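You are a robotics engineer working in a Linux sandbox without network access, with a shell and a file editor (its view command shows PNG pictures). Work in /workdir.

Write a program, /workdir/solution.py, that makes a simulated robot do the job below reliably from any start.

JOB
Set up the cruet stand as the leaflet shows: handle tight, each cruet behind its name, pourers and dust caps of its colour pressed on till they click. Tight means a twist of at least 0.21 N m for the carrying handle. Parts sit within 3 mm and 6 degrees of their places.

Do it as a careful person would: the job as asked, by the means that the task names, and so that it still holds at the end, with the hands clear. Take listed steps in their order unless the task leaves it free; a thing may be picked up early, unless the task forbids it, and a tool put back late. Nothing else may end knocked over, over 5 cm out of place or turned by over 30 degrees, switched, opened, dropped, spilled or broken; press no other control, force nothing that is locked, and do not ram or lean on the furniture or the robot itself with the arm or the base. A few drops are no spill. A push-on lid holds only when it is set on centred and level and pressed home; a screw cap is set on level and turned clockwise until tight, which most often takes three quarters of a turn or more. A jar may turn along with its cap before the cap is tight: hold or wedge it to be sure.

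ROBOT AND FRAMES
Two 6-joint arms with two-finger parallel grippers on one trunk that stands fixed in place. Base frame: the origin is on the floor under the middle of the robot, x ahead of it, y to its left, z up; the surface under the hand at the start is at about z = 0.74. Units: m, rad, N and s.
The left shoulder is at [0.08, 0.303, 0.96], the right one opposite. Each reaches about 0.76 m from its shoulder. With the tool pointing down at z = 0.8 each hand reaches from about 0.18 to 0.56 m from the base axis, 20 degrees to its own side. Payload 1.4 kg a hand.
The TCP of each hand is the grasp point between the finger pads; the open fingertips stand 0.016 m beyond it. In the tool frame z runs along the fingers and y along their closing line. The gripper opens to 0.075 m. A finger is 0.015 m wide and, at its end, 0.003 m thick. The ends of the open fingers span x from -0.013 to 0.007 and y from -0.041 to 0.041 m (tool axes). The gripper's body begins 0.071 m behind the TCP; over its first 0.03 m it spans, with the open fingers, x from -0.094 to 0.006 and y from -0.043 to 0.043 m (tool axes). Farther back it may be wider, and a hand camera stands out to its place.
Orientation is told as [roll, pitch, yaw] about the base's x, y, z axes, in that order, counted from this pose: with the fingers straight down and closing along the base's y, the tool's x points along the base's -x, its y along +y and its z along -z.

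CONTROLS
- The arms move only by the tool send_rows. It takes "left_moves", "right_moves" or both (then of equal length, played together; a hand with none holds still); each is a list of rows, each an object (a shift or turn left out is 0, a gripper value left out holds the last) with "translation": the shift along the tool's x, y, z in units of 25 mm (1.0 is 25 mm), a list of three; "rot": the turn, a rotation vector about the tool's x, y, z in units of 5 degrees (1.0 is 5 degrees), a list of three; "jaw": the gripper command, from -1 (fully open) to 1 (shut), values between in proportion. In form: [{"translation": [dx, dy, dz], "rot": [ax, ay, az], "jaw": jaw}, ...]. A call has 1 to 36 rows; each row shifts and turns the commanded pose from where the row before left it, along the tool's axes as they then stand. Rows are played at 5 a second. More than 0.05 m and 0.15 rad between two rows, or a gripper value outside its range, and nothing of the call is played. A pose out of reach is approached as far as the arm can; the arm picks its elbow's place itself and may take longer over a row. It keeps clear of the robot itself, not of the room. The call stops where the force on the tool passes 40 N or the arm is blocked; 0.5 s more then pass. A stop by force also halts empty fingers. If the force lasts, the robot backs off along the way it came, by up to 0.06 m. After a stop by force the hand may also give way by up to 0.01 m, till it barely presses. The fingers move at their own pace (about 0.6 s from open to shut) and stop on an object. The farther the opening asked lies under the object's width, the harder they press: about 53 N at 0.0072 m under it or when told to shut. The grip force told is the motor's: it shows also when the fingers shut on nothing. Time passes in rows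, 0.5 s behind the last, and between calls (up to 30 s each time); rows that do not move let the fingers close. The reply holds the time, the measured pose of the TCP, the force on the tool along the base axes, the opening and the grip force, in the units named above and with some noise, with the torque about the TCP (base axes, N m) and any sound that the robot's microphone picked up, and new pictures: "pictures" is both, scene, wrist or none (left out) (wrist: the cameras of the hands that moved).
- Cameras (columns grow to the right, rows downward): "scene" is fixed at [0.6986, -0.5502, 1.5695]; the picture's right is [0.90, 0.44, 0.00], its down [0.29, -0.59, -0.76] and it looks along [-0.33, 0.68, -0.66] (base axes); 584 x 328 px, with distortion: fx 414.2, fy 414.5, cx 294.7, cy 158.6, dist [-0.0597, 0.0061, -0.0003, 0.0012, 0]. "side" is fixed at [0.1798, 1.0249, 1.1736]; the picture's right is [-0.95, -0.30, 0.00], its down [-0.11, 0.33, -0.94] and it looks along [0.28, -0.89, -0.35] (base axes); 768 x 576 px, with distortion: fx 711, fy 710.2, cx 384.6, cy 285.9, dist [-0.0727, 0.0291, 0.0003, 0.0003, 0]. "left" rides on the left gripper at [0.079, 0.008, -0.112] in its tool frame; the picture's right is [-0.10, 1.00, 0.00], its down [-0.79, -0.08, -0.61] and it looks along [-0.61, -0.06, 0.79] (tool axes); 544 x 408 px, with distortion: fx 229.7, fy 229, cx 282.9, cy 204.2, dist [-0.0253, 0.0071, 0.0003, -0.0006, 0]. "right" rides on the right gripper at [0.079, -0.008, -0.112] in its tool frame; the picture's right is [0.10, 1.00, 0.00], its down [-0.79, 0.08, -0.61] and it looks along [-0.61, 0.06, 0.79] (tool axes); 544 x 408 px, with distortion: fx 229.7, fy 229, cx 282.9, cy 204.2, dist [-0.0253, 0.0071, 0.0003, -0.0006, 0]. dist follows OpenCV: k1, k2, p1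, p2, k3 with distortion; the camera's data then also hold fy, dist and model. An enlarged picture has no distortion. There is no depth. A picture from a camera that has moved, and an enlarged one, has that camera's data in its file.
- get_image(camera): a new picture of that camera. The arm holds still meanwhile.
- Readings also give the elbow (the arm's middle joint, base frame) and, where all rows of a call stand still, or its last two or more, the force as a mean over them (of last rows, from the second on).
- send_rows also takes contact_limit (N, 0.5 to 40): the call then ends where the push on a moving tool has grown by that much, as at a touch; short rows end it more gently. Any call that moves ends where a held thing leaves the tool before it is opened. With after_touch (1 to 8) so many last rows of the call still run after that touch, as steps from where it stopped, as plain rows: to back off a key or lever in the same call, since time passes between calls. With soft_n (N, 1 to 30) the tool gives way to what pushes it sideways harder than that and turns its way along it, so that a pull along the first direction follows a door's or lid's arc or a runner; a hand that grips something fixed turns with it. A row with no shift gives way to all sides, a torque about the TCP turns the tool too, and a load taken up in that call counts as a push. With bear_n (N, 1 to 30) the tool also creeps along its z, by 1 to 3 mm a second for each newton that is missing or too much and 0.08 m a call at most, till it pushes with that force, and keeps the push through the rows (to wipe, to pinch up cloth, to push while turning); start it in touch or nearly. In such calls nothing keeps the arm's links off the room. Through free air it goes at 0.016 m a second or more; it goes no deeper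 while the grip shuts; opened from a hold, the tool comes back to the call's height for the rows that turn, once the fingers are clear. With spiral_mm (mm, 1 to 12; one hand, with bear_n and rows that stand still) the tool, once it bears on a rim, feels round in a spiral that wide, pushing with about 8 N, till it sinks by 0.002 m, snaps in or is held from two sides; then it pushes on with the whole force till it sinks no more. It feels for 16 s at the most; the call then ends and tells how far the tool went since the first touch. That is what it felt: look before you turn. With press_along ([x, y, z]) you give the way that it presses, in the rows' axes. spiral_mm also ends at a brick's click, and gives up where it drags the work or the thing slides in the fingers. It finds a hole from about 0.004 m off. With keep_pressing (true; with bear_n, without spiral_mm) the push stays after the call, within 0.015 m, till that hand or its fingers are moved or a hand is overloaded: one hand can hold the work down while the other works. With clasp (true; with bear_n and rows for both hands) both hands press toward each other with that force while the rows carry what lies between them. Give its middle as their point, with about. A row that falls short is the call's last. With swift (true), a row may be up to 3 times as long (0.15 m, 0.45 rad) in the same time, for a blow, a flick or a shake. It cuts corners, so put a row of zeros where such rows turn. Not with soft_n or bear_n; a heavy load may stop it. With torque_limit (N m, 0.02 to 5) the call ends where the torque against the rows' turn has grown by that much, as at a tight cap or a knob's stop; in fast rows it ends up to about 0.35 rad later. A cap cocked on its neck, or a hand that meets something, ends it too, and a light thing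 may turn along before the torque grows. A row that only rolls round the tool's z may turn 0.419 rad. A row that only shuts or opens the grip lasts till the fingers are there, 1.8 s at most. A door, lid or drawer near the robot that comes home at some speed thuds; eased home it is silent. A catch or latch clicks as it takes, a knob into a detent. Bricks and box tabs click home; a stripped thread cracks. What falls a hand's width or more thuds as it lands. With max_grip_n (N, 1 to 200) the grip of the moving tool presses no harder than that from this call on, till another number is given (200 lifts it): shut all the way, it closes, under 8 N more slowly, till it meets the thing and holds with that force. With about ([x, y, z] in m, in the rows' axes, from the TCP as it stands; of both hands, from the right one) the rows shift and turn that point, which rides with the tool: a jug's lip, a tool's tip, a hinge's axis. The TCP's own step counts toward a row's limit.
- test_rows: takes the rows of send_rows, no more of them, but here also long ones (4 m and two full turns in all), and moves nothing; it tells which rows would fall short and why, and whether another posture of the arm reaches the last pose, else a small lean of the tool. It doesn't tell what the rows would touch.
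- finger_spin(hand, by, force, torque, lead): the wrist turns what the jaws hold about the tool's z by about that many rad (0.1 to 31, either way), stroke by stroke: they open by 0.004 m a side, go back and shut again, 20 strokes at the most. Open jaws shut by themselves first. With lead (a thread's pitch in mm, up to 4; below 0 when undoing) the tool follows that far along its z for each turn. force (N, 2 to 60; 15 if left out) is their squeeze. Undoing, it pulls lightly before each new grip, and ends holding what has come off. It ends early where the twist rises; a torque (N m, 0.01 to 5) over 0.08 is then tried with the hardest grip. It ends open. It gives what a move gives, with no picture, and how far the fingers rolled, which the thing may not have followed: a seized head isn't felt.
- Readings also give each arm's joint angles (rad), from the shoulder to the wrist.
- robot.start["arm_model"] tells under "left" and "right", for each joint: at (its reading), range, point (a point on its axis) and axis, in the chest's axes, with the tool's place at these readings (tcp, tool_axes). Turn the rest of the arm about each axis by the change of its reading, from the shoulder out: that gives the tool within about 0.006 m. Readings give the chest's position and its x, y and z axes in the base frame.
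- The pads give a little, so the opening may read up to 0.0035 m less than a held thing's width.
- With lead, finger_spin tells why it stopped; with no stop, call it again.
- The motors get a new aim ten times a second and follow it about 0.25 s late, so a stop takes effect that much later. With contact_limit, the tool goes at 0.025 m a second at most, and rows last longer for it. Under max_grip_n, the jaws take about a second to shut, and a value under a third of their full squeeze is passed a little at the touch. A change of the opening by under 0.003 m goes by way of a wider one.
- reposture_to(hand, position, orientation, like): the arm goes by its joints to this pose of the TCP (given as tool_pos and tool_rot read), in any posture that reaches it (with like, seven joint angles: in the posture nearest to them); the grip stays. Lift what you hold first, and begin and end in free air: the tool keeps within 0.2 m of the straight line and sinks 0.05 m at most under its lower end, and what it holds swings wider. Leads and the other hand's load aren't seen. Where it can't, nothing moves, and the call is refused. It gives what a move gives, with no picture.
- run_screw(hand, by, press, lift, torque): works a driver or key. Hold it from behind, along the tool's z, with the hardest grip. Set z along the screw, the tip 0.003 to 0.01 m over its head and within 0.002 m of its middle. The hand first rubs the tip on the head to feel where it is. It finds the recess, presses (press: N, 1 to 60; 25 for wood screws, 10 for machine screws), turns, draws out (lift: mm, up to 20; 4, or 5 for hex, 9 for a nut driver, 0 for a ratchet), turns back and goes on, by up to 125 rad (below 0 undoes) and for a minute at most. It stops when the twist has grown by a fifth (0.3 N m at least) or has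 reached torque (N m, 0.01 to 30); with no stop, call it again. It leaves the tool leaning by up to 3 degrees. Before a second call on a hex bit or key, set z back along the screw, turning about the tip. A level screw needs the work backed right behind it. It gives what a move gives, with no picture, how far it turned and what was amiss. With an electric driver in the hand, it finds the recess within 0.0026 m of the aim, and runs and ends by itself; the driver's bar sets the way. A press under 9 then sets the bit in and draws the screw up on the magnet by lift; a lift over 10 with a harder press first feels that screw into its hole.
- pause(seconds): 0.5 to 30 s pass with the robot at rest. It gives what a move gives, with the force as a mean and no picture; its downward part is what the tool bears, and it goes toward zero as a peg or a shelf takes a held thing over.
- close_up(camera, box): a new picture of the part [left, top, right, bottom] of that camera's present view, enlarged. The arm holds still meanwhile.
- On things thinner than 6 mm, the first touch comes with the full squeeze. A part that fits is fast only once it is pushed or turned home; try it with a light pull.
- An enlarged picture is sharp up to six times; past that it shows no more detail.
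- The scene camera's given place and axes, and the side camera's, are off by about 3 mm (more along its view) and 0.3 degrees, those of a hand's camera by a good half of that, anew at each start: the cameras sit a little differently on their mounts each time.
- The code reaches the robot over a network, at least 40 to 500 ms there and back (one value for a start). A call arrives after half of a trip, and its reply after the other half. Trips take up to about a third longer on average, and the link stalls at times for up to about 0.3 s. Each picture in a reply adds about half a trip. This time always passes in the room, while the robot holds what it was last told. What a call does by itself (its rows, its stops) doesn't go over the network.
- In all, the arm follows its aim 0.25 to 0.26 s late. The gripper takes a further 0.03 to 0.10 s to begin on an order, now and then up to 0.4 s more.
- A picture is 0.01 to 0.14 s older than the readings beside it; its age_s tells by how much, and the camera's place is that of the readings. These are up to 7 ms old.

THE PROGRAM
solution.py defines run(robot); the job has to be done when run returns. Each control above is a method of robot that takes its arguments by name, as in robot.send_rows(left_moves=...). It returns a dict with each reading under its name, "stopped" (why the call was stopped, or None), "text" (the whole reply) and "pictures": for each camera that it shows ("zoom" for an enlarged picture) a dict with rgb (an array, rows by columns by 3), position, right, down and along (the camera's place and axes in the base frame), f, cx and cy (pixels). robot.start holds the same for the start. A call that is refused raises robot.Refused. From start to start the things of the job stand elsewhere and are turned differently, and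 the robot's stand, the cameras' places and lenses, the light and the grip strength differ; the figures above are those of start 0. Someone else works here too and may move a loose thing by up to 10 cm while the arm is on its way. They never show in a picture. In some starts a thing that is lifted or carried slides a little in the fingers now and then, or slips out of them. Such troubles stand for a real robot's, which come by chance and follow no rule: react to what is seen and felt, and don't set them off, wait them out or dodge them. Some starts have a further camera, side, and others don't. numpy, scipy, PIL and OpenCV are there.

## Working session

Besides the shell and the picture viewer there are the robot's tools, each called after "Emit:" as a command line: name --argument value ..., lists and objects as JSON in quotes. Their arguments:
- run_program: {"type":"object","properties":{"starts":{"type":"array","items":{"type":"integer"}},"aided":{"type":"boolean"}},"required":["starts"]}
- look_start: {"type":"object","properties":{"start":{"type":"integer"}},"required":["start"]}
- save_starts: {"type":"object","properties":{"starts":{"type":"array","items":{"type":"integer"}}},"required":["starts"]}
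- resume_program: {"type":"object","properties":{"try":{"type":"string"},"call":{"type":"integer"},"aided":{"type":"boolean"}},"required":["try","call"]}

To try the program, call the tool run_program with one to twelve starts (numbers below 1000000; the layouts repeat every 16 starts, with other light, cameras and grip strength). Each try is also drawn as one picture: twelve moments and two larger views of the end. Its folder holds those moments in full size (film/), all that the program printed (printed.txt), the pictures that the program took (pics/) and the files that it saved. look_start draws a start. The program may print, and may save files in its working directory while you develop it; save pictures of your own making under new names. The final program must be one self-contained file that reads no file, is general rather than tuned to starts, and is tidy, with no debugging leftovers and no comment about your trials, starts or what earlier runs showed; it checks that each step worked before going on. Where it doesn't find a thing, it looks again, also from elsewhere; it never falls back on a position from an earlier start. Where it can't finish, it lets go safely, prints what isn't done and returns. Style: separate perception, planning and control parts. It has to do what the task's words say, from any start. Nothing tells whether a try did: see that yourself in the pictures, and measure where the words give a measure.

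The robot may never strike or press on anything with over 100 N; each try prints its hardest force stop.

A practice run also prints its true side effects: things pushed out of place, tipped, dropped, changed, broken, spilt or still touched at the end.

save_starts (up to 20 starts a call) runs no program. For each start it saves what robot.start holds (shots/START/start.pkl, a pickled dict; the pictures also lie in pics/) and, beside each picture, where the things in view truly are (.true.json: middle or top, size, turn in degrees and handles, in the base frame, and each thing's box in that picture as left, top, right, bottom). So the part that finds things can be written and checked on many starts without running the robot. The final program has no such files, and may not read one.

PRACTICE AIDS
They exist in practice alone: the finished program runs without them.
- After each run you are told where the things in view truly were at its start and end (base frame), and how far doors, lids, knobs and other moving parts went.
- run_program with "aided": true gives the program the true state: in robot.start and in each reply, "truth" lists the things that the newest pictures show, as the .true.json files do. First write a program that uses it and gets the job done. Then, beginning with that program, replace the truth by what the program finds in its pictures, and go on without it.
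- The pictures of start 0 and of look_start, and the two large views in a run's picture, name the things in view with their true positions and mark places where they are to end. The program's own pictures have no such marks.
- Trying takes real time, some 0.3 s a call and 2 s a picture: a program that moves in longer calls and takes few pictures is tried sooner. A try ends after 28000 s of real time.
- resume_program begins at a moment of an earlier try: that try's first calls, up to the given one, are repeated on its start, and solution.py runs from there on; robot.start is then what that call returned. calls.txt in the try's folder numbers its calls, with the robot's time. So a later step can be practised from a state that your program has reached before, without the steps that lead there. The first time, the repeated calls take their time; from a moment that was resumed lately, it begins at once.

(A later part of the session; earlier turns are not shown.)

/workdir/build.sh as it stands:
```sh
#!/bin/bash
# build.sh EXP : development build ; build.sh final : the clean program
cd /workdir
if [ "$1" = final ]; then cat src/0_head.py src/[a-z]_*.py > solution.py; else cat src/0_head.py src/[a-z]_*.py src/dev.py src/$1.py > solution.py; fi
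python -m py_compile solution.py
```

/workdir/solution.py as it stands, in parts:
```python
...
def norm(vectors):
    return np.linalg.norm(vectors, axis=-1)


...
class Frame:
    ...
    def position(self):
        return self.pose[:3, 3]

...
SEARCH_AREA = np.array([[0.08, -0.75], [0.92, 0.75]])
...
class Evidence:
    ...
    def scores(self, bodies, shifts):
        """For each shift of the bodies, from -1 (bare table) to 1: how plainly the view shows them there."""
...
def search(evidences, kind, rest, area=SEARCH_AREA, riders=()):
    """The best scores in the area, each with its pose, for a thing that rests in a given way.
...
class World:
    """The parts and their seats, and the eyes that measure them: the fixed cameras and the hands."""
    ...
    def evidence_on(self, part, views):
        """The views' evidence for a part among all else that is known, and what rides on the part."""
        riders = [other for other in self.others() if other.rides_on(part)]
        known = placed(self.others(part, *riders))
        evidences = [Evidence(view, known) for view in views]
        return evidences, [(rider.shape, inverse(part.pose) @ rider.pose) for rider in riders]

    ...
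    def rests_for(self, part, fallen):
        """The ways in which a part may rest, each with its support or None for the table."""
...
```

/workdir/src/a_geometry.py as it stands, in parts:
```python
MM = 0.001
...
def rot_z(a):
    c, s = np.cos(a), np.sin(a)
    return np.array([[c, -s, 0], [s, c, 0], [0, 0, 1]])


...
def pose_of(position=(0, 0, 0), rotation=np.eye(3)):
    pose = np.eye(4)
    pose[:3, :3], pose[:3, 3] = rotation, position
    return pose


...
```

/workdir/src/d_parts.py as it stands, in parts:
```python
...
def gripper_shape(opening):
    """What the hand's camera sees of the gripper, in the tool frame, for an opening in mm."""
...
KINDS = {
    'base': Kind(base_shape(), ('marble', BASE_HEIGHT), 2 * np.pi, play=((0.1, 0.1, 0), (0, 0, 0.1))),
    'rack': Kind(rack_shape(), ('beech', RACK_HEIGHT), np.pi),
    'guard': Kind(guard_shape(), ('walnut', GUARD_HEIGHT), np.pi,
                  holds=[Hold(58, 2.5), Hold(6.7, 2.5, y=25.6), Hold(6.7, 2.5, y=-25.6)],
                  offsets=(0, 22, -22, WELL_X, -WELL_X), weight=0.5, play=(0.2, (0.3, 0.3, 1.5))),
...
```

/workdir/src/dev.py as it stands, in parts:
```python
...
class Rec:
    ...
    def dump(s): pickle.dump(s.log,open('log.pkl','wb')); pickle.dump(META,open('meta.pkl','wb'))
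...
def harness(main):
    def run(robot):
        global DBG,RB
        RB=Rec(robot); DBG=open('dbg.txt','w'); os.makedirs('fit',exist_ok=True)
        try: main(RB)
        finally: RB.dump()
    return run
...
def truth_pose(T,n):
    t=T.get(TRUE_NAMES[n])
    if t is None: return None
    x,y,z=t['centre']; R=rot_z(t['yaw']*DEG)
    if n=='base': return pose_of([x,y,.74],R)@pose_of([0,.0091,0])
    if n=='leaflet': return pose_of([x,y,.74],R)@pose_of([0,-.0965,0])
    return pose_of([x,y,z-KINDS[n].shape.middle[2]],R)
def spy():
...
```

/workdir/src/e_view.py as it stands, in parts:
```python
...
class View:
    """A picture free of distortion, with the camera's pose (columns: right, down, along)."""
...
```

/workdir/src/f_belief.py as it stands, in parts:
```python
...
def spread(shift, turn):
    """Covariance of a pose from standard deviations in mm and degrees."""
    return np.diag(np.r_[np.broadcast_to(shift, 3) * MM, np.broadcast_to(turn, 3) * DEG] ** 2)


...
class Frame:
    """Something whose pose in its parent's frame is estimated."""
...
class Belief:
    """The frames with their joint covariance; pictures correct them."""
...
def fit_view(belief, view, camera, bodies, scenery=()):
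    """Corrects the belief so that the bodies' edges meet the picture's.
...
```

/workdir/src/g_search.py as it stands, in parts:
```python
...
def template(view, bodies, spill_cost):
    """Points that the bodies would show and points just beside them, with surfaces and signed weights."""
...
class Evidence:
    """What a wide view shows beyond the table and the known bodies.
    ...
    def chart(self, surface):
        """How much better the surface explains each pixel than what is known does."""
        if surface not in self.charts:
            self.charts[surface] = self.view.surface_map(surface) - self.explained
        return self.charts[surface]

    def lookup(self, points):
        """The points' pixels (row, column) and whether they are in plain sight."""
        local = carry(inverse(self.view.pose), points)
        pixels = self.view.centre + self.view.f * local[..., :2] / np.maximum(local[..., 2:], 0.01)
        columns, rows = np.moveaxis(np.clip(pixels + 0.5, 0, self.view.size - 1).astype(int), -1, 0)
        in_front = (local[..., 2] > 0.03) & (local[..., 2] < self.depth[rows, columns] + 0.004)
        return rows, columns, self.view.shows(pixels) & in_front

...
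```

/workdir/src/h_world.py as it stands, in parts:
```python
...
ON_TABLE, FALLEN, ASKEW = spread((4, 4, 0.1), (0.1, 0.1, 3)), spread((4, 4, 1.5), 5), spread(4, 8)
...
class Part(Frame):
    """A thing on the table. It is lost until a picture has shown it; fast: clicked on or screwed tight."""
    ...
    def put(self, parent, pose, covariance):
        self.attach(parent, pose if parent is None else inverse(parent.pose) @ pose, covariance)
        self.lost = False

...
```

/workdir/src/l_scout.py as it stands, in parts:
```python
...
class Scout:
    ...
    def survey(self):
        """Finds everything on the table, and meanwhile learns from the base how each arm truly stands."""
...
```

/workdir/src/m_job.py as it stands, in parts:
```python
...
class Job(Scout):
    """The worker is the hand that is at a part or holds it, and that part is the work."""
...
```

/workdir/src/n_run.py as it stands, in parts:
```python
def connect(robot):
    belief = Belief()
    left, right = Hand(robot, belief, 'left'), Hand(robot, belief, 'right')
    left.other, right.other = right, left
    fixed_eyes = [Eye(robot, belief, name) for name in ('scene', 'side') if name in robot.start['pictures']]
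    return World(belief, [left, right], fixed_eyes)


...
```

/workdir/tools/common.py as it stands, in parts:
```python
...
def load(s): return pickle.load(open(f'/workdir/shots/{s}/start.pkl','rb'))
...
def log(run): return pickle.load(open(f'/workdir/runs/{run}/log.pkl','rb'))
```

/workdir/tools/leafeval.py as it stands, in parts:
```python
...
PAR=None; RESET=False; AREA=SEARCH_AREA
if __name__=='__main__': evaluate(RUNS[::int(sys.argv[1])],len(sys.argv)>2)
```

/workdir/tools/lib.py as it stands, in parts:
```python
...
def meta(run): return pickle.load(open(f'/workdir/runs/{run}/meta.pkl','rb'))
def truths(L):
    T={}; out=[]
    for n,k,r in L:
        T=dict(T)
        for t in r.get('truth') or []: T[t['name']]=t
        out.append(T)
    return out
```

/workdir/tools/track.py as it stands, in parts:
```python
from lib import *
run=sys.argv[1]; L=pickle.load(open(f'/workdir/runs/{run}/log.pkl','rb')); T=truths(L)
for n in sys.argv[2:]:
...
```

View /workdir/v/a.jpg

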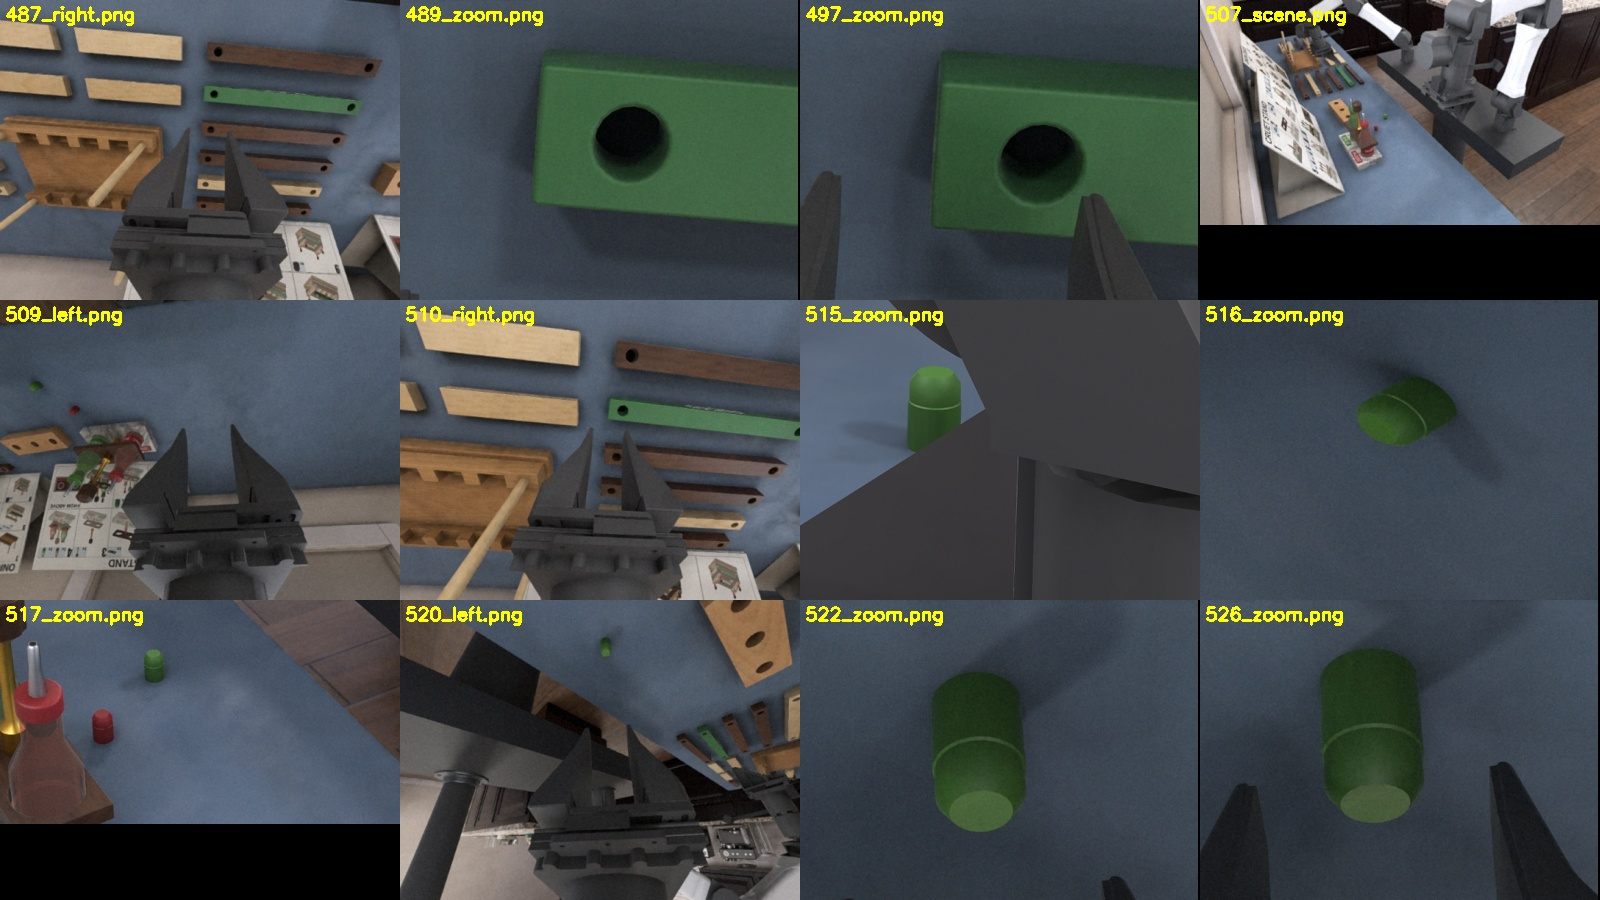

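```bash
cd /workdir && sed -n 1,140p src/g_search.py; grep -n "def quality" -A22 src/*.py | cut -d- -f3- | cut -c1-130
```

```text
# ======================================================================================
# Perception: searching wide views for a thing
# ======================================================================================

SEARCH_AREA = np.array([[0.08, -0.75], [0.92, 0.75]])


def template(view, bodies, spill_cost):
    """Points that the bodies would show and points just beside them, with surfaces and signed weights."""
    corners = view.project(np.vstack([carry(pose, shape.skin) for shape, pose in bodies]))
    low, high = np.clip([corners.min(axis=0), corners.max(axis=0)], -view.size, 2 * view.size)
    step = max(np.sqrt(np.prod(high - low) / 600), 0.8)
    gap = max(1.5, 2 / step)
    ticks = [np.arange(a - 2 * gap * step, b + 2 * gap * step, step) for a, b in zip(low, high)]
    pixels = np.stack(np.meshgrid(*ticks), axis=-1)
    depth, surface = cast_rays(view, pixels, bodies)
    if np.isinf(depth).all():
        return np.zeros((0, 3)), np.zeros(0, int), np.zeros(0)
    distance, nearest = distance_transform_edt(np.isinf(depth), return_indices=True)
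    depth, surface = depth[tuple(nearest)], surface[tuple(nearest)]
    points = view.pose[:3, 3] + view.rays(pixels) * depth[..., None]
    groups, beside = [], (distance > 0.7 * gap) & (distance <= 2 * gap)
    for region, count, total in ((distance == 0, 130, 1), (beside, 70, -spill_cost)):
        chosen = np.flatnonzero(region)
        chosen = chosen[np.linspace(0, len(chosen) - 1, min(count, len(chosen))).astype(int)]
        surfaces = surface.ravel()[chosen]
        weights = np.bincount(surfaces)[surfaces] ** -0.5
        groups.append((points.reshape(-1, 3)[chosen], surfaces, total * weights / weights.sum()))
    return tuple(np.concatenate(column) for column in zip(*groups))


class Evidence:
    """What a wide view shows beyond the table and the known bodies.
    spill_cost: how much a thing's colour just outside its outline counts against it."""

    spill_cost = 2

    def __init__(self, view, known):
        self.view, self.charts = view, {}
        depth, surface = cast_rays(view, view.coarse_pixels(2), known)
        self.depth = np.minimum(view.enlarged(depth), view.blind)
        self.explained = view.surface_map(SURFACE['table'])
        for shown in np.unique(surface):
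            region = view.enlarged(cv2.dilate(np.uint8(surface == shown), np.ones((3, 3))))
            self.explained = np.maximum(self.explained, region * view.surface_map(shown))

    def chart(self, surface):
        """How much better the surface explains each pixel than what is known does."""
        if surface not in self.charts:
            self.charts[surface] = self.view.surface_map(surface) - self.explained
        return self.charts[surface]

    def lookup(self, points):
        """The points' pixels (row, column) and whether they are in plain sight."""
        local = carry(inverse(self.view.pose), points)
        pixels = self.view.centre + self.view.f * local[..., :2] / np.maximum(local[..., 2:], 0.01)
        columns, rows = np.moveaxis(np.clip(pixels + 0.5, 0, self.view.size - 1).astype(int), -1, 0)
        in_front = (local[..., 2] > 0.03) & (local[..., 2] < self.depth[rows, columns] + 0.004)
        return rows, columns, self.view.shows(pixels) & in_front

    def promise(self, surface, points, size):
        """How much a patch of the surface of about that size (m) stands out at each point."""
        blur = np.clip(size / self.view.pixel_size(points.mean(axis=0)), 1, 20)
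        near, far = (cv2.GaussianBlur(np.maximum(self.chart(surface), 0), (0, 0), k * blur) for k in (1, 3))
        rows, columns, seen = self.lookup(points)
        return seen * np.maximum(near - 0.8 * far, 0)[rows, columns]

    def scores(self, bodies, shifts):
        """For each shift of the bodies, from -1 (bare table) to 1: how plainly the view shows them there."""
        points, surfaces, weights = template(self.view, bodies, self.spill_cost)
        rows, columns, seen = self.lookup(points + shifts[:, None])
        values = np.zeros(seen.shape, np.float32)
        for surface in np.unique(surfaces):
            group = surfaces == surface
            values[:, group] = self.chart(surface)[rows[:, group], columns[:, group]]
        return (np.where(weights > 0, values, np.maximum(values, 0)) * seen) @ weights


class PrintEvidence(Evidence):
    """Evidence for a leaflet. Its blank sides look like the walls, so only print counts for it."""

    spill_cost = 1

    def __init__(self, view, known):
        super().__init__(view, known)
        printed = view.print_map()
        self.charts[SURFACE['paper']] = printed - np.maximum(self.explained, 0.5 * (1 - printed))
        self.charts[SURFACE['marble side']] = -view.surface_map(SURFACE['table'])


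def grid(low, high, step):
    """Points that fill a box; given only x and y, they lie at height 0."""
    ticks = [np.arange(a, b + 1e-9, step) for a, b in zip(low, high)] + [[0.0]]
    return np.stack(np.meshgrid(*ticks[:3]), axis=-1).reshape(-1, 3)


def best_first(results):
    return sorted(results, key=lambda result: -result[0])


def search(evidences, kind, rest, area=SEARCH_AREA, riders=()):
    """The best scores in the area, each with its pose, for a thing that rests in a given way.

    rest is its pose with its middle over the origin; riders are the shapes on it with their poses in its frame."""
    step = max(0.12 * kind.shape.radius, 3 * MM)
    first, last = kind.facing if lean_of(rest) < 0.5 else (0, 2 * np.pi)
    yaws = np.arange(first, last + 1e-6, 15 * DEG)

    def best_of(places, yaws, chosen):
        centre, found = places.mean(axis=0), []
        for yaw in yaws:
            pose = pose_of(centre, rot_z(yaw)) @ rest
            bodies = [(kind.shape, pose)] + [(shape, pose @ local) for shape, local in riders]
            scores = sum(evidences[index].scores(bodies, places - centre) for index in chosen)
            found.append((scores.max(), tuple(places[scores.argmax()]), yaw))
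        return max(found)

    places = grid(*area, step)
    marks = places + UP * carry(rest, kind.mark)[2]
    promises = np.array([evidence.promise(kind.key, marks, 2 * step) for evidence in evidences])
    promise = promises.sum(axis=0)
    cells = np.unique(np.floor(places / max(0.12, 8 * step)), axis=0, return_inverse=True)[1].ravel()
    likely = promise >= 0.15 * promise.max()
    rough = []
    for cell in sorted(np.unique(cells[likely]), key=lambda cell: promise[cells == cell].max())[-20:]:
        within = likely & (cells == cell)
        rough.append(best_of(places[within], yaws, np.argsort(promises[:, within].max(axis=1))[-3:]))
    results = []
    for found in sorted(rough)[-4:]:
        for share in (1 / 2, 1 / 6):
            _, place, yaw = found
            turns = yaw + np.arange(-2, 3) * share * 10 * DEG if len(yaws) > 1 else yaws
            found = best_of(grid((-3, -3), (3, 3), 1) * share * step + place, turns, range(len(evidences)))
        results.append((found[0], pose_of(found[1], rot_z(found[2])) @ rest))
    return best_first(results)


def traces(evidences, kind, supports):
src/dev.py:46:    def quality(self,view): view.edge_sets.append(self); return q0(self,view)
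    def fv(belief,view,*a): view.edge_sets=[]; return fv0(belief,view,*a)
    EdgeSet.quality=quality; globals()['fit_view']=fv
    nm=lambda b:getattr(b,'name','fingers')
    def fit(self,view,camera,bodies,*a,**k):
        pre=[inverse(camera.pose)@b.pose for b in bodies]; c0=camera.pose
        q=fit0(self,view,camera,bodies,*a,**k)
        eye=[e.name for e in self.eyes if e.camera is camera][0]
        dbg('   fit',eye,' '.join(f'{nm(b)} {q.get(b,-1):.2f} {np.round(c0[:3,:3]@step_between(p,inverse(camera.pose)@b.pose)[:3]*
        save_fit(view)
        META[len(RB.log)-1]=dict(camera=camera.pose,bodies=[nm(b) for b in bodies],poses={n:p.pose for n,p in self.parts.items() i
        return q
    World.fit=fit
    def wrap_(cls,name,before=None,after=None):
        f0=getattr(cls,name)
        def f(self,*a,**k):
            if before: dbg(name,before(self,*a,**k))
            r=f0(self,*a,**k)
            if after: dbg(name+' ->',after(self,r,*a,**k))
            return r
        setattr(cls,name,f)
    def where(part):
        tp=truth_pose(RB.truth,part.name)

src/f_belief.py:173:    def quality(self, view):
        """The share of the outline that was found where the fit puts it."""
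        close = np.abs(self.misfit) < np.maximum(1.3, 0.4 * MM * view.f / self.depth)
        return float(self.outline.trust @ (close * np.minimum(self.score / 0.15, 1)) / self.outline.trust.sum())


def fit_view(belief, view, camera, bodies, scenery=()):
    """Corrects the belief so that the bodies' edges meet the picture's.

    scenery holds the frames that may hide them. Gives, for each body that shows, how well it fits."""
    saved = belief.save()
    prior, size = saved[1], len(saved[1])
    step, covariance = np.zeros(size), prior

    def edge_set(body, limit):
        view.pose = camera.pose
        others = [(frame.shape, frame.pose) for frame in dict.fromkeys([*bodies, *scenery]) if frame is not body]
        return EdgeSet(view, camera, body, others, covariance, limit)

    def solve(information, pull):
        posterior = np.linalg.solve(np.eye(size) + prior @ information, prior)
        return posterior @ (pull + information @ step), (posterior + posterior.T) / 2
```

```bash
cd /workdir && ls tools; cat tools/smoke.py | head -40; sed -n 1,30p tools/lib.py
```

```text
a.py
blocked.py
cal.py
cal2.py
cal3.py
calls.py
cases.py
castlib.py
cmdpose.py
cmp.py
common.py
d.sh
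det0.py
det1.py
dims.py
ed.py
elbow.py
endcheck.py
entries.py
err.py
err2.py
err3.py
fing.py
fit0.py
fl.py
kin0.py
l2.py
l3.py
l4.py
layouts.py
leaf.py
leafdata.py
leafeval.py
leaflib.py
leans.py
lib.py
look5.py
look5b.py
lyoff.py
moves.py
pal.py
planoff.py
probe.py
qual.py
show.py
smoke.py
st.py
stiff.py
summ.py
tr.py
tr2.py
track.py
truecam.py
wall.py
# replays a logged run against solution.py, as far as the calls agree in kind; and checks for undefined names
import sys,pickle,runpy,os,ast,builtins,symtable
src=open('/workdir/solution.py').read(); top=symtable.symtable(src,'s','exec')
known={s.get_name() for s in top.get_symbols() if s.is_assigned() or s.is_imported() or s.is_namespace()}|set(dir(builtins))|{'DBG','RB','WORLD'}
def walk(t):
    for s in t.get_symbols():
        if s.is_global() and s.is_referenced() and s.get_name() not in known: print('UNDEFINED',s.get_name(),'in',t.get_name())
    for c in t.get_children(): walk(c)
walk(top)
L=pickle.load(open(f'/workdir/runs/{sys.argv[1] if len(sys.argv)>1 else "014_start39"}/log.pkl','rb')); N=int(sys.argv[2]) if len(sys.argv)>2 else 45
class Done(BaseException): pass
class R:
    start=L[0][2]; i=0
    class Refused(Exception): pass
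    def __getattr__(s,n):
        def f(**k):
            R.i+=1
            if R.i>N or L[R.i][0]!=n: raise Done
            return dict(L[R.i][2])
        return f
os.makedirs('/tmp/smoke',exist_ok=True); os.chdir('/tmp/smoke')
try: runpy.run_path('/workdir/solution.py')['run'](R())
except Done: print('replayed',R.i-1,'calls')
from common import *
import sys,os,time
for f in sorted(glob.glob('/workdir/src/[0a-z]_*.py')): exec(compile(open(f).read(),f,'exec'))
exec(open('/workdir/src/dev.py').read())
from types import SimpleNamespace as NS
def meta(run): return pickle.load(open(f'/workdir/runs/{run}/meta.pkl','rb'))
def truths(L):
    T={}; out=[]
    for n,k,r in L:
        T=dict(T)
        for t in r.get('truth') or []: T[t['name']]=t
        out.append(T)
    return out
```

```bash
cd /workdir && ls runs/*/log.pkl | wc -l; df -h . | tail -1; cat > src/survey.py <<'E'
def main(robot):
    spy(); job=Job(connect(robot)); job.survey()
run=harness(main)
E
cat src/full.py; ./build.sh survey && python tools/smoke.py; grep -n "def surface_map" -B2 -A16 src/e_view.py; grep -n "^KINDS" -B32 -A22 src/d_parts.py | grep -v '^\S*$' | cut -c1-150 | tail -48
```

```text
128
/dev/vda        252G   24G   59G  29% /
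final_run=run
def main(rb):
    spy(); final_run(rb)
run=harness(main)
70-        return self.blurred[blur]
71-
72:    def surface_map(self, surface):
73-        if surface not in self.maps:
74-            self.maps[surface] = likeness(colour_features(self.smooth(0.8)) - self.cast, surface).astype(np.float32)
75-        return self.maps[surface]
76-
77-    def print_map(self):
78-        """From 0 to 1: how like printed paper each pixel is."""
79-        ground = cv2.morphologyEx(self.smooth(0.8), cv2.MORPH_CLOSE, np.ones((15, 15)))
80-        paper = likeness(colour_features(ground) - self.cast, SURFACE['blank paper']).astype(np.float32)
81-        ink = self.smooth(0.8).sum(axis=2) < 0.85 * ground.sum(axis=2)
82-        return paper * np.minimum(cv2.GaussianBlur(ink * paper, (0, 0), 10) / 0.1, 1)
83-
84-
85-def sample(image, pixels):
86-    """The image's values at an array of pixel places."""
87-    flat = pixels.reshape(-1, 2).astype(np.float32)
88-    grid = np.resize(flat, (-(-len(flat) // 512), 512, 2))
150-class Kind:
151-    """A sort of thing.
153-    key: its most telling surface, and that surface's height
154-    symmetry: the turn that leaves it the same (0: any); facing: the range of its yaw
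155-    holds: where it can be gripped; it goes on its seat by the first
156-    offsets: places across it to grip; slack: how far it may slide in the fingers
157-    lift: the rise that frees it from its rest; play: how far it may shift and turn unnoticed
158-    in_rack: its height when it stands in the rack; on_side: the height and slope of its axis when it lies"""
160-    def __init__(self, shape, key, symmetry=0.0, facing=None, holds=(), offsets=(0,), slack=5, lift=20,
161-                 weight=0.0, play=(0.15, 0.15), in_rack=None, on_side=None):
162-        self.shape, self.symmetry, self.weight, self.play = shape, symmetry, weight, play
163-        self.key, self.mark, self.facing = SURFACE[key[0]], UP * key[1] * MM, facing or (0, symmetry)
164-        self.holds, self.offsets = holds, np.array(offsets) * MM
165-        self.slack, self.lift = slack * MM, lift * MM
166-        self.rests = {}
167-        if in_rack is not None:
168-            self.rests['in the rack'] = self.resting(in_rack, 0)
169-        if shape.low[2] > -10 * MM:
170-            self.rests['standing'] = self.resting(0, 0)
171-        if on_side is not None:
172-            self.rests['lying'] = self.resting(on_side[0], (90 - on_side[1]) * DEG)
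174-    def resting(self, height, lean):
175-        middle = rot_y(lean) @ self.shape.middle
176-        return pose_of((-middle[0], -middle[1], TABLE_Z + height * MM), rot_y(lean))
179-TRUNK = trunk_shape()
180:KINDS = {
181-    'base': Kind(base_shape(), ('marble', BASE_HEIGHT), 2 * np.pi, play=((0.1, 0.1, 0), (0, 0, 0.1))),
182-    'rack': Kind(rack_shape(), ('beech', RACK_HEIGHT), np.pi),
183-    'guard': Kind(guard_shape(), ('walnut', GUARD_HEIGHT), np.pi,
184-                  holds=[Hold(58, 2.5), Hold(6.7, 2.5, y=25.6), Hold(6.7, 2.5, y=-25.6)],
185-                  offsets=(0, 22, -22, WELL_X, -WELL_X), weight=0.5, play=(0.2, (0.3, 0.3, 1.5))),
186-    'handle': Kind(handle_shape(), ('brass', 55), holds=[Hold(30, 95), Hold(9, 45), Hold(18, 3)],
187-                   slack=9, lift=35, weight=0.7, in_rack=6, on_side=(8.9, 3.7)),
189-for hue in ('green', 'red'):
190-    KINDS[hue + ' cruet'] = Kind(cruet_shape(hue), (hue + ' glass', 70),
191-                                 holds=[Hold(25, 107), Hold(44, 62), Hold(44, 35), Hold(44, 8)],
192-                                 slack=8, weight=1.2, play=(0.4, 0.7), on_side=(22, 0))
193-    KINDS[hue + ' pourer'] = Kind(pourer_shape(hue), (hue, 8), holds=[Hold(27.6, 2), Hold(7, 32)], lift=28,
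194-                                  weight=0.1, in_rack=28.2, on_side=(13.9, 0))
195-    KINDS[hue + ' cap'] = Kind(cap_shape(hue), (hue, 11),
196-                               holds=[Hold(15, 4), Hold(22, -4.5, z=11, roll=90), Hold(22, -4.5, z=11, roll=-90)],
197-                               offsets=(0, 3, -3), slack=7, on_side=(7.5, 0))
198:KINDS['leaflet'] = Kind(leaflet_shape(), ('paper', 130), facing=(-165 * DEG, -15 * DEG))
199:KINDS['other leaflet'] = Kind(leaflet_shape(), ('paper', 130))
```

Emit:
run_program --starts '[219]' --aided true

```text
start 219: the program ran to its end; ended at 34 s after 25 calls; force stops 0; side effects: none; picture: runs/031_start219/film.png
truly, at the start (base frame, m): marble base middle [0.468, 0.048, 0.787], turned 91.0 degrees; walnut guard middle [0.285, 0.141, 0.746], turned -67.0 degrees; oil cruet middle [0.377, 0.278, 0.804], turned -112.0 degrees; vinegar cruet middle [0.305, 0.415, 0.804], turned -133.0 degrees; carrying handle middle [0.454, -0.244, 0.806], turned -86.0 degrees; green pourer middle [0.449, -0.185, 0.783], turned -86.0 degrees; green dust cap middle [0.305, -0.069, 0.751], turned -125.0 degrees; red pourer middle [0.445, -0.127, 0.783], turned -86.0 degrees; red dust cap middle [0.369, -0.024, 0.751], turned -139.0 degrees; long dark slat middle [0.275, -0.498, 0.749], turned -90.0 degrees; green name slat middle [0.33, -0.498, 0.749], turned -90.0 degrees; long dark slat middle [0.385, -0.498, 0.749], turned -90.0 degrees; long dark slat middle [0.44, -0.498, 0.749], turned -90.0 degrees; long pale slat middle [0.495, -0.498, 0.749], turned -90.0 degrees; floor board middle [0.275, -0.723, 0.747], turned -90.0 degrees; floor board middle [0.337, -0.723, 0.747], turned -90.0 degrees
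truly, at the end (base frame, m): marble base middle [0.468, 0.048, 0.787], turned 91.0 degrees; walnut guard middle [0.285, 0.141, 0.746], turned -67.0 degrees; oil cruet middle [0.377, 0.278, 0.804], turned -112.0 degrees; vinegar cruet middle [0.305, 0.415, 0.804], turned -133.0 degrees; carrying handle middle [0.454, -0.244, 0.806], turned -86.0 degrees; green pourer middle [0.449, -0.185, 0.783], turned -86.0 degrees; green dust cap middle [0.305, -0.069, 0.751], turned -125.0 degrees; red pourer middle [0.445, -0.127, 0.783], turned -86.0 degrees; red dust cap middle [0.369, -0.024, 0.751], turned -139.0 degrees; leaflet middle [0.662, -0.018, 0.873], turned -93.0 degrees; peg block middle [0.449, -0.187, 0.754], turned -86.0 degrees
```

```bash
cd /workdir && cp old/final_4.py solution.py; grep "find ->" runs/031_start219/dbg.txt | cut -c1-110; cat > tools/sv.py <<'E'
# replays the survey of logged runs offline and lists, for each part, the candidates' scores (true one marked *)
from lib import *
import pickle
class Done(BaseException): pass
def replay(run,hook):
    L=pickle.load(open(f'/workdir/runs/{run}/log.pkl','rb'))[:60]
    T=truths(L)[-1]; T={**T,**truths(L)[12]}
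    class R:
        start=L[0][2]; i=0
        class Refused(Exception): pass
        def __getattr__(s,n):
            def f(**k):
                R.i+=1
                if R.i>=len(L) or L[R.i][0]!=n: raise Done
                return dict(L[R.i][2])
            return f
    job=Job(connect(R())); f0=World.find
    def find(s,part,views): hook(s,part,views,T); f0(s,part,views)
    World.find=find; Job.look_round=lambda *a,**k:None
    try: job.survey()
    except Done: return None
    finally: World.find=f0
    return job
if __name__=='__main__':
  for run in sys.argv[1:]:
    out=[]
    def hook(w,part,views,T):
        ev,rid=w.evidence_on(part,views); tp=truth_pose(T,part.name)
        rest=next(w.rests_for(part,False)); area=SEARCH_AREA if rest[1] is None else rest[1].position[:2]+[[-.09],[.09]]
        res=search(ev,part.kind,part.kind.rests[rest[0]],area)
        good=[tp is not None and norm((p[:3,3]-tp[:3,3])[:2])<.02 for s,p in res]
        t=max([s for (s,p),g in zip(res,good) if g],default=-9); o=max([s for (s,p),g in zip(res,good) if not g],default=-9)
        out.append(f"{part.name[0]+part.name.split()[-1][:2]} {t:.1f}/{o:.1f}")
        if os.environ.get('V') and part.name=='green cap':
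            for s,p in res: print(round(s,2),p[:3,3].round(3),[(e.view.eye.name,round(float(e.scores([(part.shape,p)],np.zeros((1,3)))[0]),2)) for e in ev])
    replay(run,hook); print(run,' '.join(out),flush=True)
E
cd tools; time V=1 python sv.py 031_start219
```

```text
[25] find -> rack  [ 0.45 -0.19  0.74] lean 0 err [-1.8 -2.4  0. ]
[25] find -> guard  [0.28 0.14 0.74] lean 0 err [-2.1 -3.3  0. ]
[25] find -> handle  [ 0.45 -0.25  0.75] lean 0 err [-1.5 -3.6  0. ]
[25] find -> green cruet  [0.38 0.28 0.74] lean 0 err [-0.9 -2.3  0. ]
[25] find -> red cruet  [0.3  0.41 0.74] lean 0 err [-1.2 -3.3  0. ]
[25] find -> green pourer  [ 0.45 -0.19  0.77] lean 0 err [-0.4 -4.5  0.2]
[25] find -> red pourer  [ 0.44 -0.13  0.77] lean 0 err [-0.8 -3.3  0.2]
[25] find -> green cap  [ 0.3  -0.07  0.74] lean 0 err [-2.5 -3.   0. ]
[25] find -> red cap  [ 0.37 -0.03  0.74] lean 0 err [-1. -3.  0.]
3.04 [ 0.3  -0.07  0.74] [('scene', 0.44), ('side', 0.19), ('left', 0.67), ('right', 0.55), ('left', 0.0), ('left', 0.58), ('right', 0.0), ('right', 0.61)]
0.55 [ 0.33 -0.6   0.74] [('scene', 0.16), ('side', 0.19), ('left', 0.0), ('right', 0.0), ('left', 0.0), ('left', 0.21), ('right', 0.0), ('right', 0.0)]
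0.49 [ 0.33 -0.62  0.74] [('scene', 0.19), ('side', 0.17), ('left', 0.0), ('right', 0.0), ('left', 0.0), ('left', 0.13), ('right', 0.0), ('right', 0.0)]
0.31 [ 0.33 -0.39  0.74] [('scene', 0.13), ('side', -0.06), ('left', 0.11), ('right', 0.1), ('left', 0.0), ('left', 0.07), ('right', 0.0), ('right', 0.0)]
031_start219 rra 4.1/0.7 ggu 2.8/0.4 hha 1.7/-1.0 gcr 4.3/-0.5 rcr 2.2/0.1 gpo 1.8/-9.0 rpo 2.0/-9.0 gca 3.0/0.6 rca 3.6/-9.0
real	0m21.160s
user	0m25.873s
sys	0m0.367s
```

```bash
cd /workdir && python - <<'E'
import glob,cv2,numpy as np,os
d='/workdir/runs/030_start219/pics/'
fs=[f for f in sorted(glob.glob(d+'*.png')) if 50<=int(os.path.basename(f)[:3])<=73 and not os.path.basename(f)[:3] in ('054','055','056','057')]
print([os.path.basename(f) for f in fs])
T=[]
for f in fs[:15]:
    im=cv2.imread(f); s=min(320/im.shape[1],240/im.shape[0]); im=cv2.resize(im,None,fx=s,fy=s,interpolation=cv2.INTER_AREA)
    t=np.zeros((240,320,3),np.uint8); t[:im.shape[0],:im.shape[1]]=im; cv2.putText(t,os.path.basename(f),(5,20),0,.6,(0,255,255),2); T.append(t)
T+=[T[0]*0]*(15-len(T))
cv2.imwrite('/workdir/v/a.jpg',np.vstack([np.hstack(T[i:i+5]) for i in range(0,15,5)]))
E
```

```text
['050_scene.png', '051_side.png', '052_left.png', '053_right.png', '058_zoom.png', '060_zoom.png', '061_zoom.png', '062_zoom.png', '064_zoom.png', '065_zoom.png', '066_zoom.png', '068_zoom.png', '069_zoom.png']
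```

View /workdir/v/a.jpg

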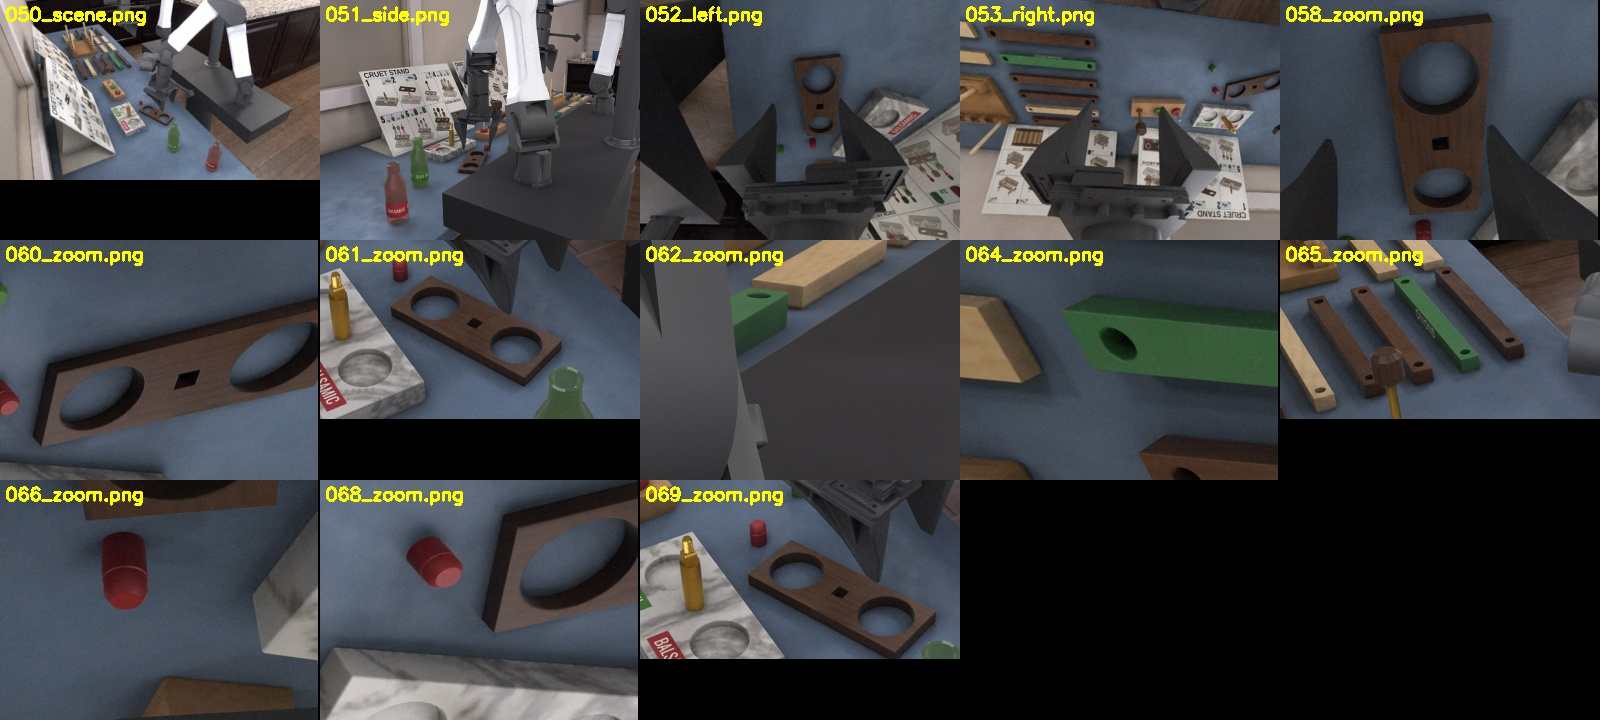

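```bash
cd /workdir && sed -n 1,40p src/e_view.py | grep -n "def \|class " ; sed -n '/^class View/,/def project/p' src/e_view.py | cut -c1-130; cat runs/030_start219/pics/064_zoom.json | head -c 500; grep -n "def placed" -A3 src/*.py
```

```text
7:def colour_features(rgb):
12:def colour_cast(rgb, usual=None):
24:def likeness(features, surface):
30:class View:
33:    def __init__(self, picture, usual_cast=None):
class View:
    """A picture free of distortion, with the camera's pose (columns: right, down, along)."""

    def __init__(self, picture, usual_cast=None):
        self.f, self.centre = float(picture['f']), np.array([picture['cx'], picture['cy']], float)
        rgb = np.ascontiguousarray(picture['rgb'][..., :3])
        if np.any(picture.get('dist', 0)):
            lens, ideal = (np.array([[self.f, 0, self.centre[0]], [0, fy, self.centre[1]], [0, 0, 1]])
                           for fy in (picture['fy'], self.f))
            rgb = cv2.undistort(rgb, lens, np.array(picture['dist'], float), None, ideal)
        self.size = np.array(rgb.shape[1::-1])
        self.rgb = rgb.astype(np.float32)
        self.cast = colour_cast(self.rgb, usual_cast)
        left, _, right = np.linalg.svd(np.array([picture['right'], picture['down'], picture['along']]).T)
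        self.pose = pose_of(picture['position'], left @ right)
        self.blurred, self.maps, self.blind = {}, {}, np.inf

    def project(self, points):
{"position": [0.1838, -0.3126, 1.103], "right": [-0.1377, 0.9902, -0.0261], "down": [0.6963, 0.1156, 0.7083], "along": [0.7043, 0.0793, -0.7053], "f": 1517.8, "cx": 1648.8, "cy": 874.7, "age_s": 0.04}src/c_shapes.py:199:def placed(parts):
src/c_shapes.py-200-    return [(part.shape, part.pose) for part in parts]
```

```bash
cd /workdir/tools && cat > plain.py <<'E'
# plainness of true parts in enlarged views (single-body fits of logged runs)
from lib import *
import collections
def plainness(view,shape,pose,known):
    ev=Evidence(view,known); pts,surf,w=template(view,[(shape,pose)],2)
    if not len(pts): return None
    r,c,seen=ev.lookup(pts); val=np.array([ev.chart(s)[a,b] for s,a,b in zip(surf,r,c)])
    i=(w>0)&seen; o=(w<0)&seen
    return val[i]@w[i], -np.maximum(val[o],0)@w[o]/2, w[i].sum()
if __name__=='__main__':
  D=collections.defaultdict(list)
  for run in sys.argv[1:]:
    L=pickle.load(open(f'/workdir/runs/{run}/log.pkl','rb')); M=meta(run); TT=truths(L)
    casts={n:View(p).cast for n,p in L[0][2]['pictures'].items()}
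    for i,m in M.items():
        if len(m['bodies'])!=1 or m['bodies'][0] not in m['poses'] or L[i][0]!='close_up': continue
        n=m['bodies'][0]; tp=truth_pose(TT[i],n)
        if m['q'][0]<.4: continue
        v=View(L[i][2]['pictures']['zoom'],casts[L[i][1]['camera']]); v.pose=m['camera']
        known=[(KINDS[k].shape,p) for k,p in m['poses'].items() if k!=n]+[(gripper_shape(round(o/MM,1)),p) for p,o in m['tools'].values()]
        r=plainness(v,KINDS[n].shape,m['poses'][n],known)
        if r: D[n].append((m['q'][0],*r,run,i))
    del L
  for n,v in sorted(D.items()):
    a=np.array([x[:4] for x in v]); pc=lambda x:np.percentile(x,[0,5,25,50]).round(2)
    print(f'{n:13s}{len(v):4d} q',pc(a[:,0]),'in',pc(a[:,1]/np.maximum(a[:,3],.05)),'spill',np.percentile(a[:,2],[50,95,100]).round(2),'score',pc(a[:,1]-2*a[:,2]))
  pickle.dump(dict(D),open('/tmp/plain.pkl','wb'))
E
time python plain.py $(cd ../runs; ls -d 025_* 027_* 020_* 021_*)
cat > /tmp/slat.py <<'E'
from plain import *
import json
from PIL import Image
d='/workdir/runs/030_start219/pics/'
for k in ('062','064','065','489','497'):
    j=json.load(open(d+k+'_zoom.json')); j['rgb']=np.array(Image.open(d+k+'_zoom.png')); out=[]
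    for dx,dy,way,yaw in product((-.008,0,.008),(0,.008),('standing','lying'),(0,np.pi/2)):
        if way=='standing' and yaw: continue
        v=View(j); b=Belief(); cam=Frame(b,None,v.pose,spread(6,.5)); p=Part(b,'green cap')
        p.put(None,pose_of((.33+dx,-.61+dy,0),rot_z(yaw))@p.kind.rests[way],FALLEN)
        q=fit_view(b,v,cam,[p]).get(p,0); v.pose=cam.pose; r=plainness(v,p.shape,p.pose,[])
        if r: out.append((round(q,2),*np.round(r[:2],2).tolist(),round(float(r[0]-2*r[1]),2)))
    print(k,sorted(out)[::-1][:4])
E
PYTHONPATH=.:$PYTHONPATH python /tmp/slat.py
```

```text
base          250 q [0.45 0.91 0.97 0.98] in [0.35 0.64 0.68 0.71] spill [0.   0.06 0.14] score [0.28 0.49 0.66 0.7 ]
green cap     115 q [0.44 0.83 0.94 1.  ] in [0.34 0.44 0.59 0.71] spill [0.   0.   0.19] score [0.19 0.42 0.58 0.71]
green cruet   127 q [0.42 0.81 0.88 0.92] in [0.37 0.61 0.64 0.66] spill [0.   0.03 0.08] score [0.11 0.3  0.51 0.62]
green pourer  112 q [0.43 0.76 0.82 0.86] in [0.23 0.47 0.54 0.58] spill [0.02 0.08 0.22] score [0.15 0.28 0.39 0.44]
guard         111 q [0.44 0.72 0.89 0.92] in [0.51 0.55 0.6  0.63] spill [0.   0.01 0.06] score [0.34 0.44 0.59 0.62]
handle        134 q [0.46 0.62 0.82 0.88] in [0.14 0.53 0.58 0.63] spill [0.02 0.11 0.15] score [0.08 0.32 0.45 0.51]
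rack            5 q [0.64 0.7  0.93 0.97] in [0.6  0.62 0.68 0.75] spill [0. 0. 0.] score [0.23 0.25 0.29 0.63]
red cap       111 q [0.43 0.79 0.95 1.  ] in [0.09 0.49 0.6  0.7 ] spill [0.   0.02 0.18] score [-0.22  0.47  0.57  0.68]
red cruet     131 q [0.45 0.82 0.89 0.93] in [0.32 0.62 0.66 0.71] spill [0.02 0.07 0.09] score [0.18 0.33 0.49 0.63]
red pourer    237 q [0.41 0.43 0.69 0.84] in [0.07 0.29 0.38 0.53] spill [0.03 0.15 0.19] score [-0.07  0.03  0.22  0.35]
062 [(0.5, 0.58, 0.29, 0.01), (0.5, 0.58, 0.29, -0.0), (0.5, 0.58, 0.29, -0.0), (0.5, 0.58, 0.27, 0.04)]
064 [(0.55, 0.67, 0.43, -0.2), (0.54, 0.67, 0.44, -0.21), (0.54, 0.67, 0.44, -0.22), (0.54, 0.67, 0.43, -0.19)]
065 [(0.57, 0.65, 0.4, -0.15), (0.56, 0.65, 0.42, -0.2), (0.56, 0.65, 0.41, -0.17), (0.55, 0.65, 0.41, -0.18)]
489 [(0.75, 0.64, 0.22, 0.2), (0.74, 0.62, 0.22, 0.17), (0.73, 0.6, 0.13, 0.34), (0.71, 0.6, 0.17, 0.27)]
497 [(0.71, 0.68, 0.27, 0.14), (0.71, 0.64, 0.18, 0.28), (0.71, 0.61, 0.27, 0.07), (0.69, 0.63, 0.18, 0.27)]
real	3m18.209s
user	5m40.978s
sys	0m11.623s
```

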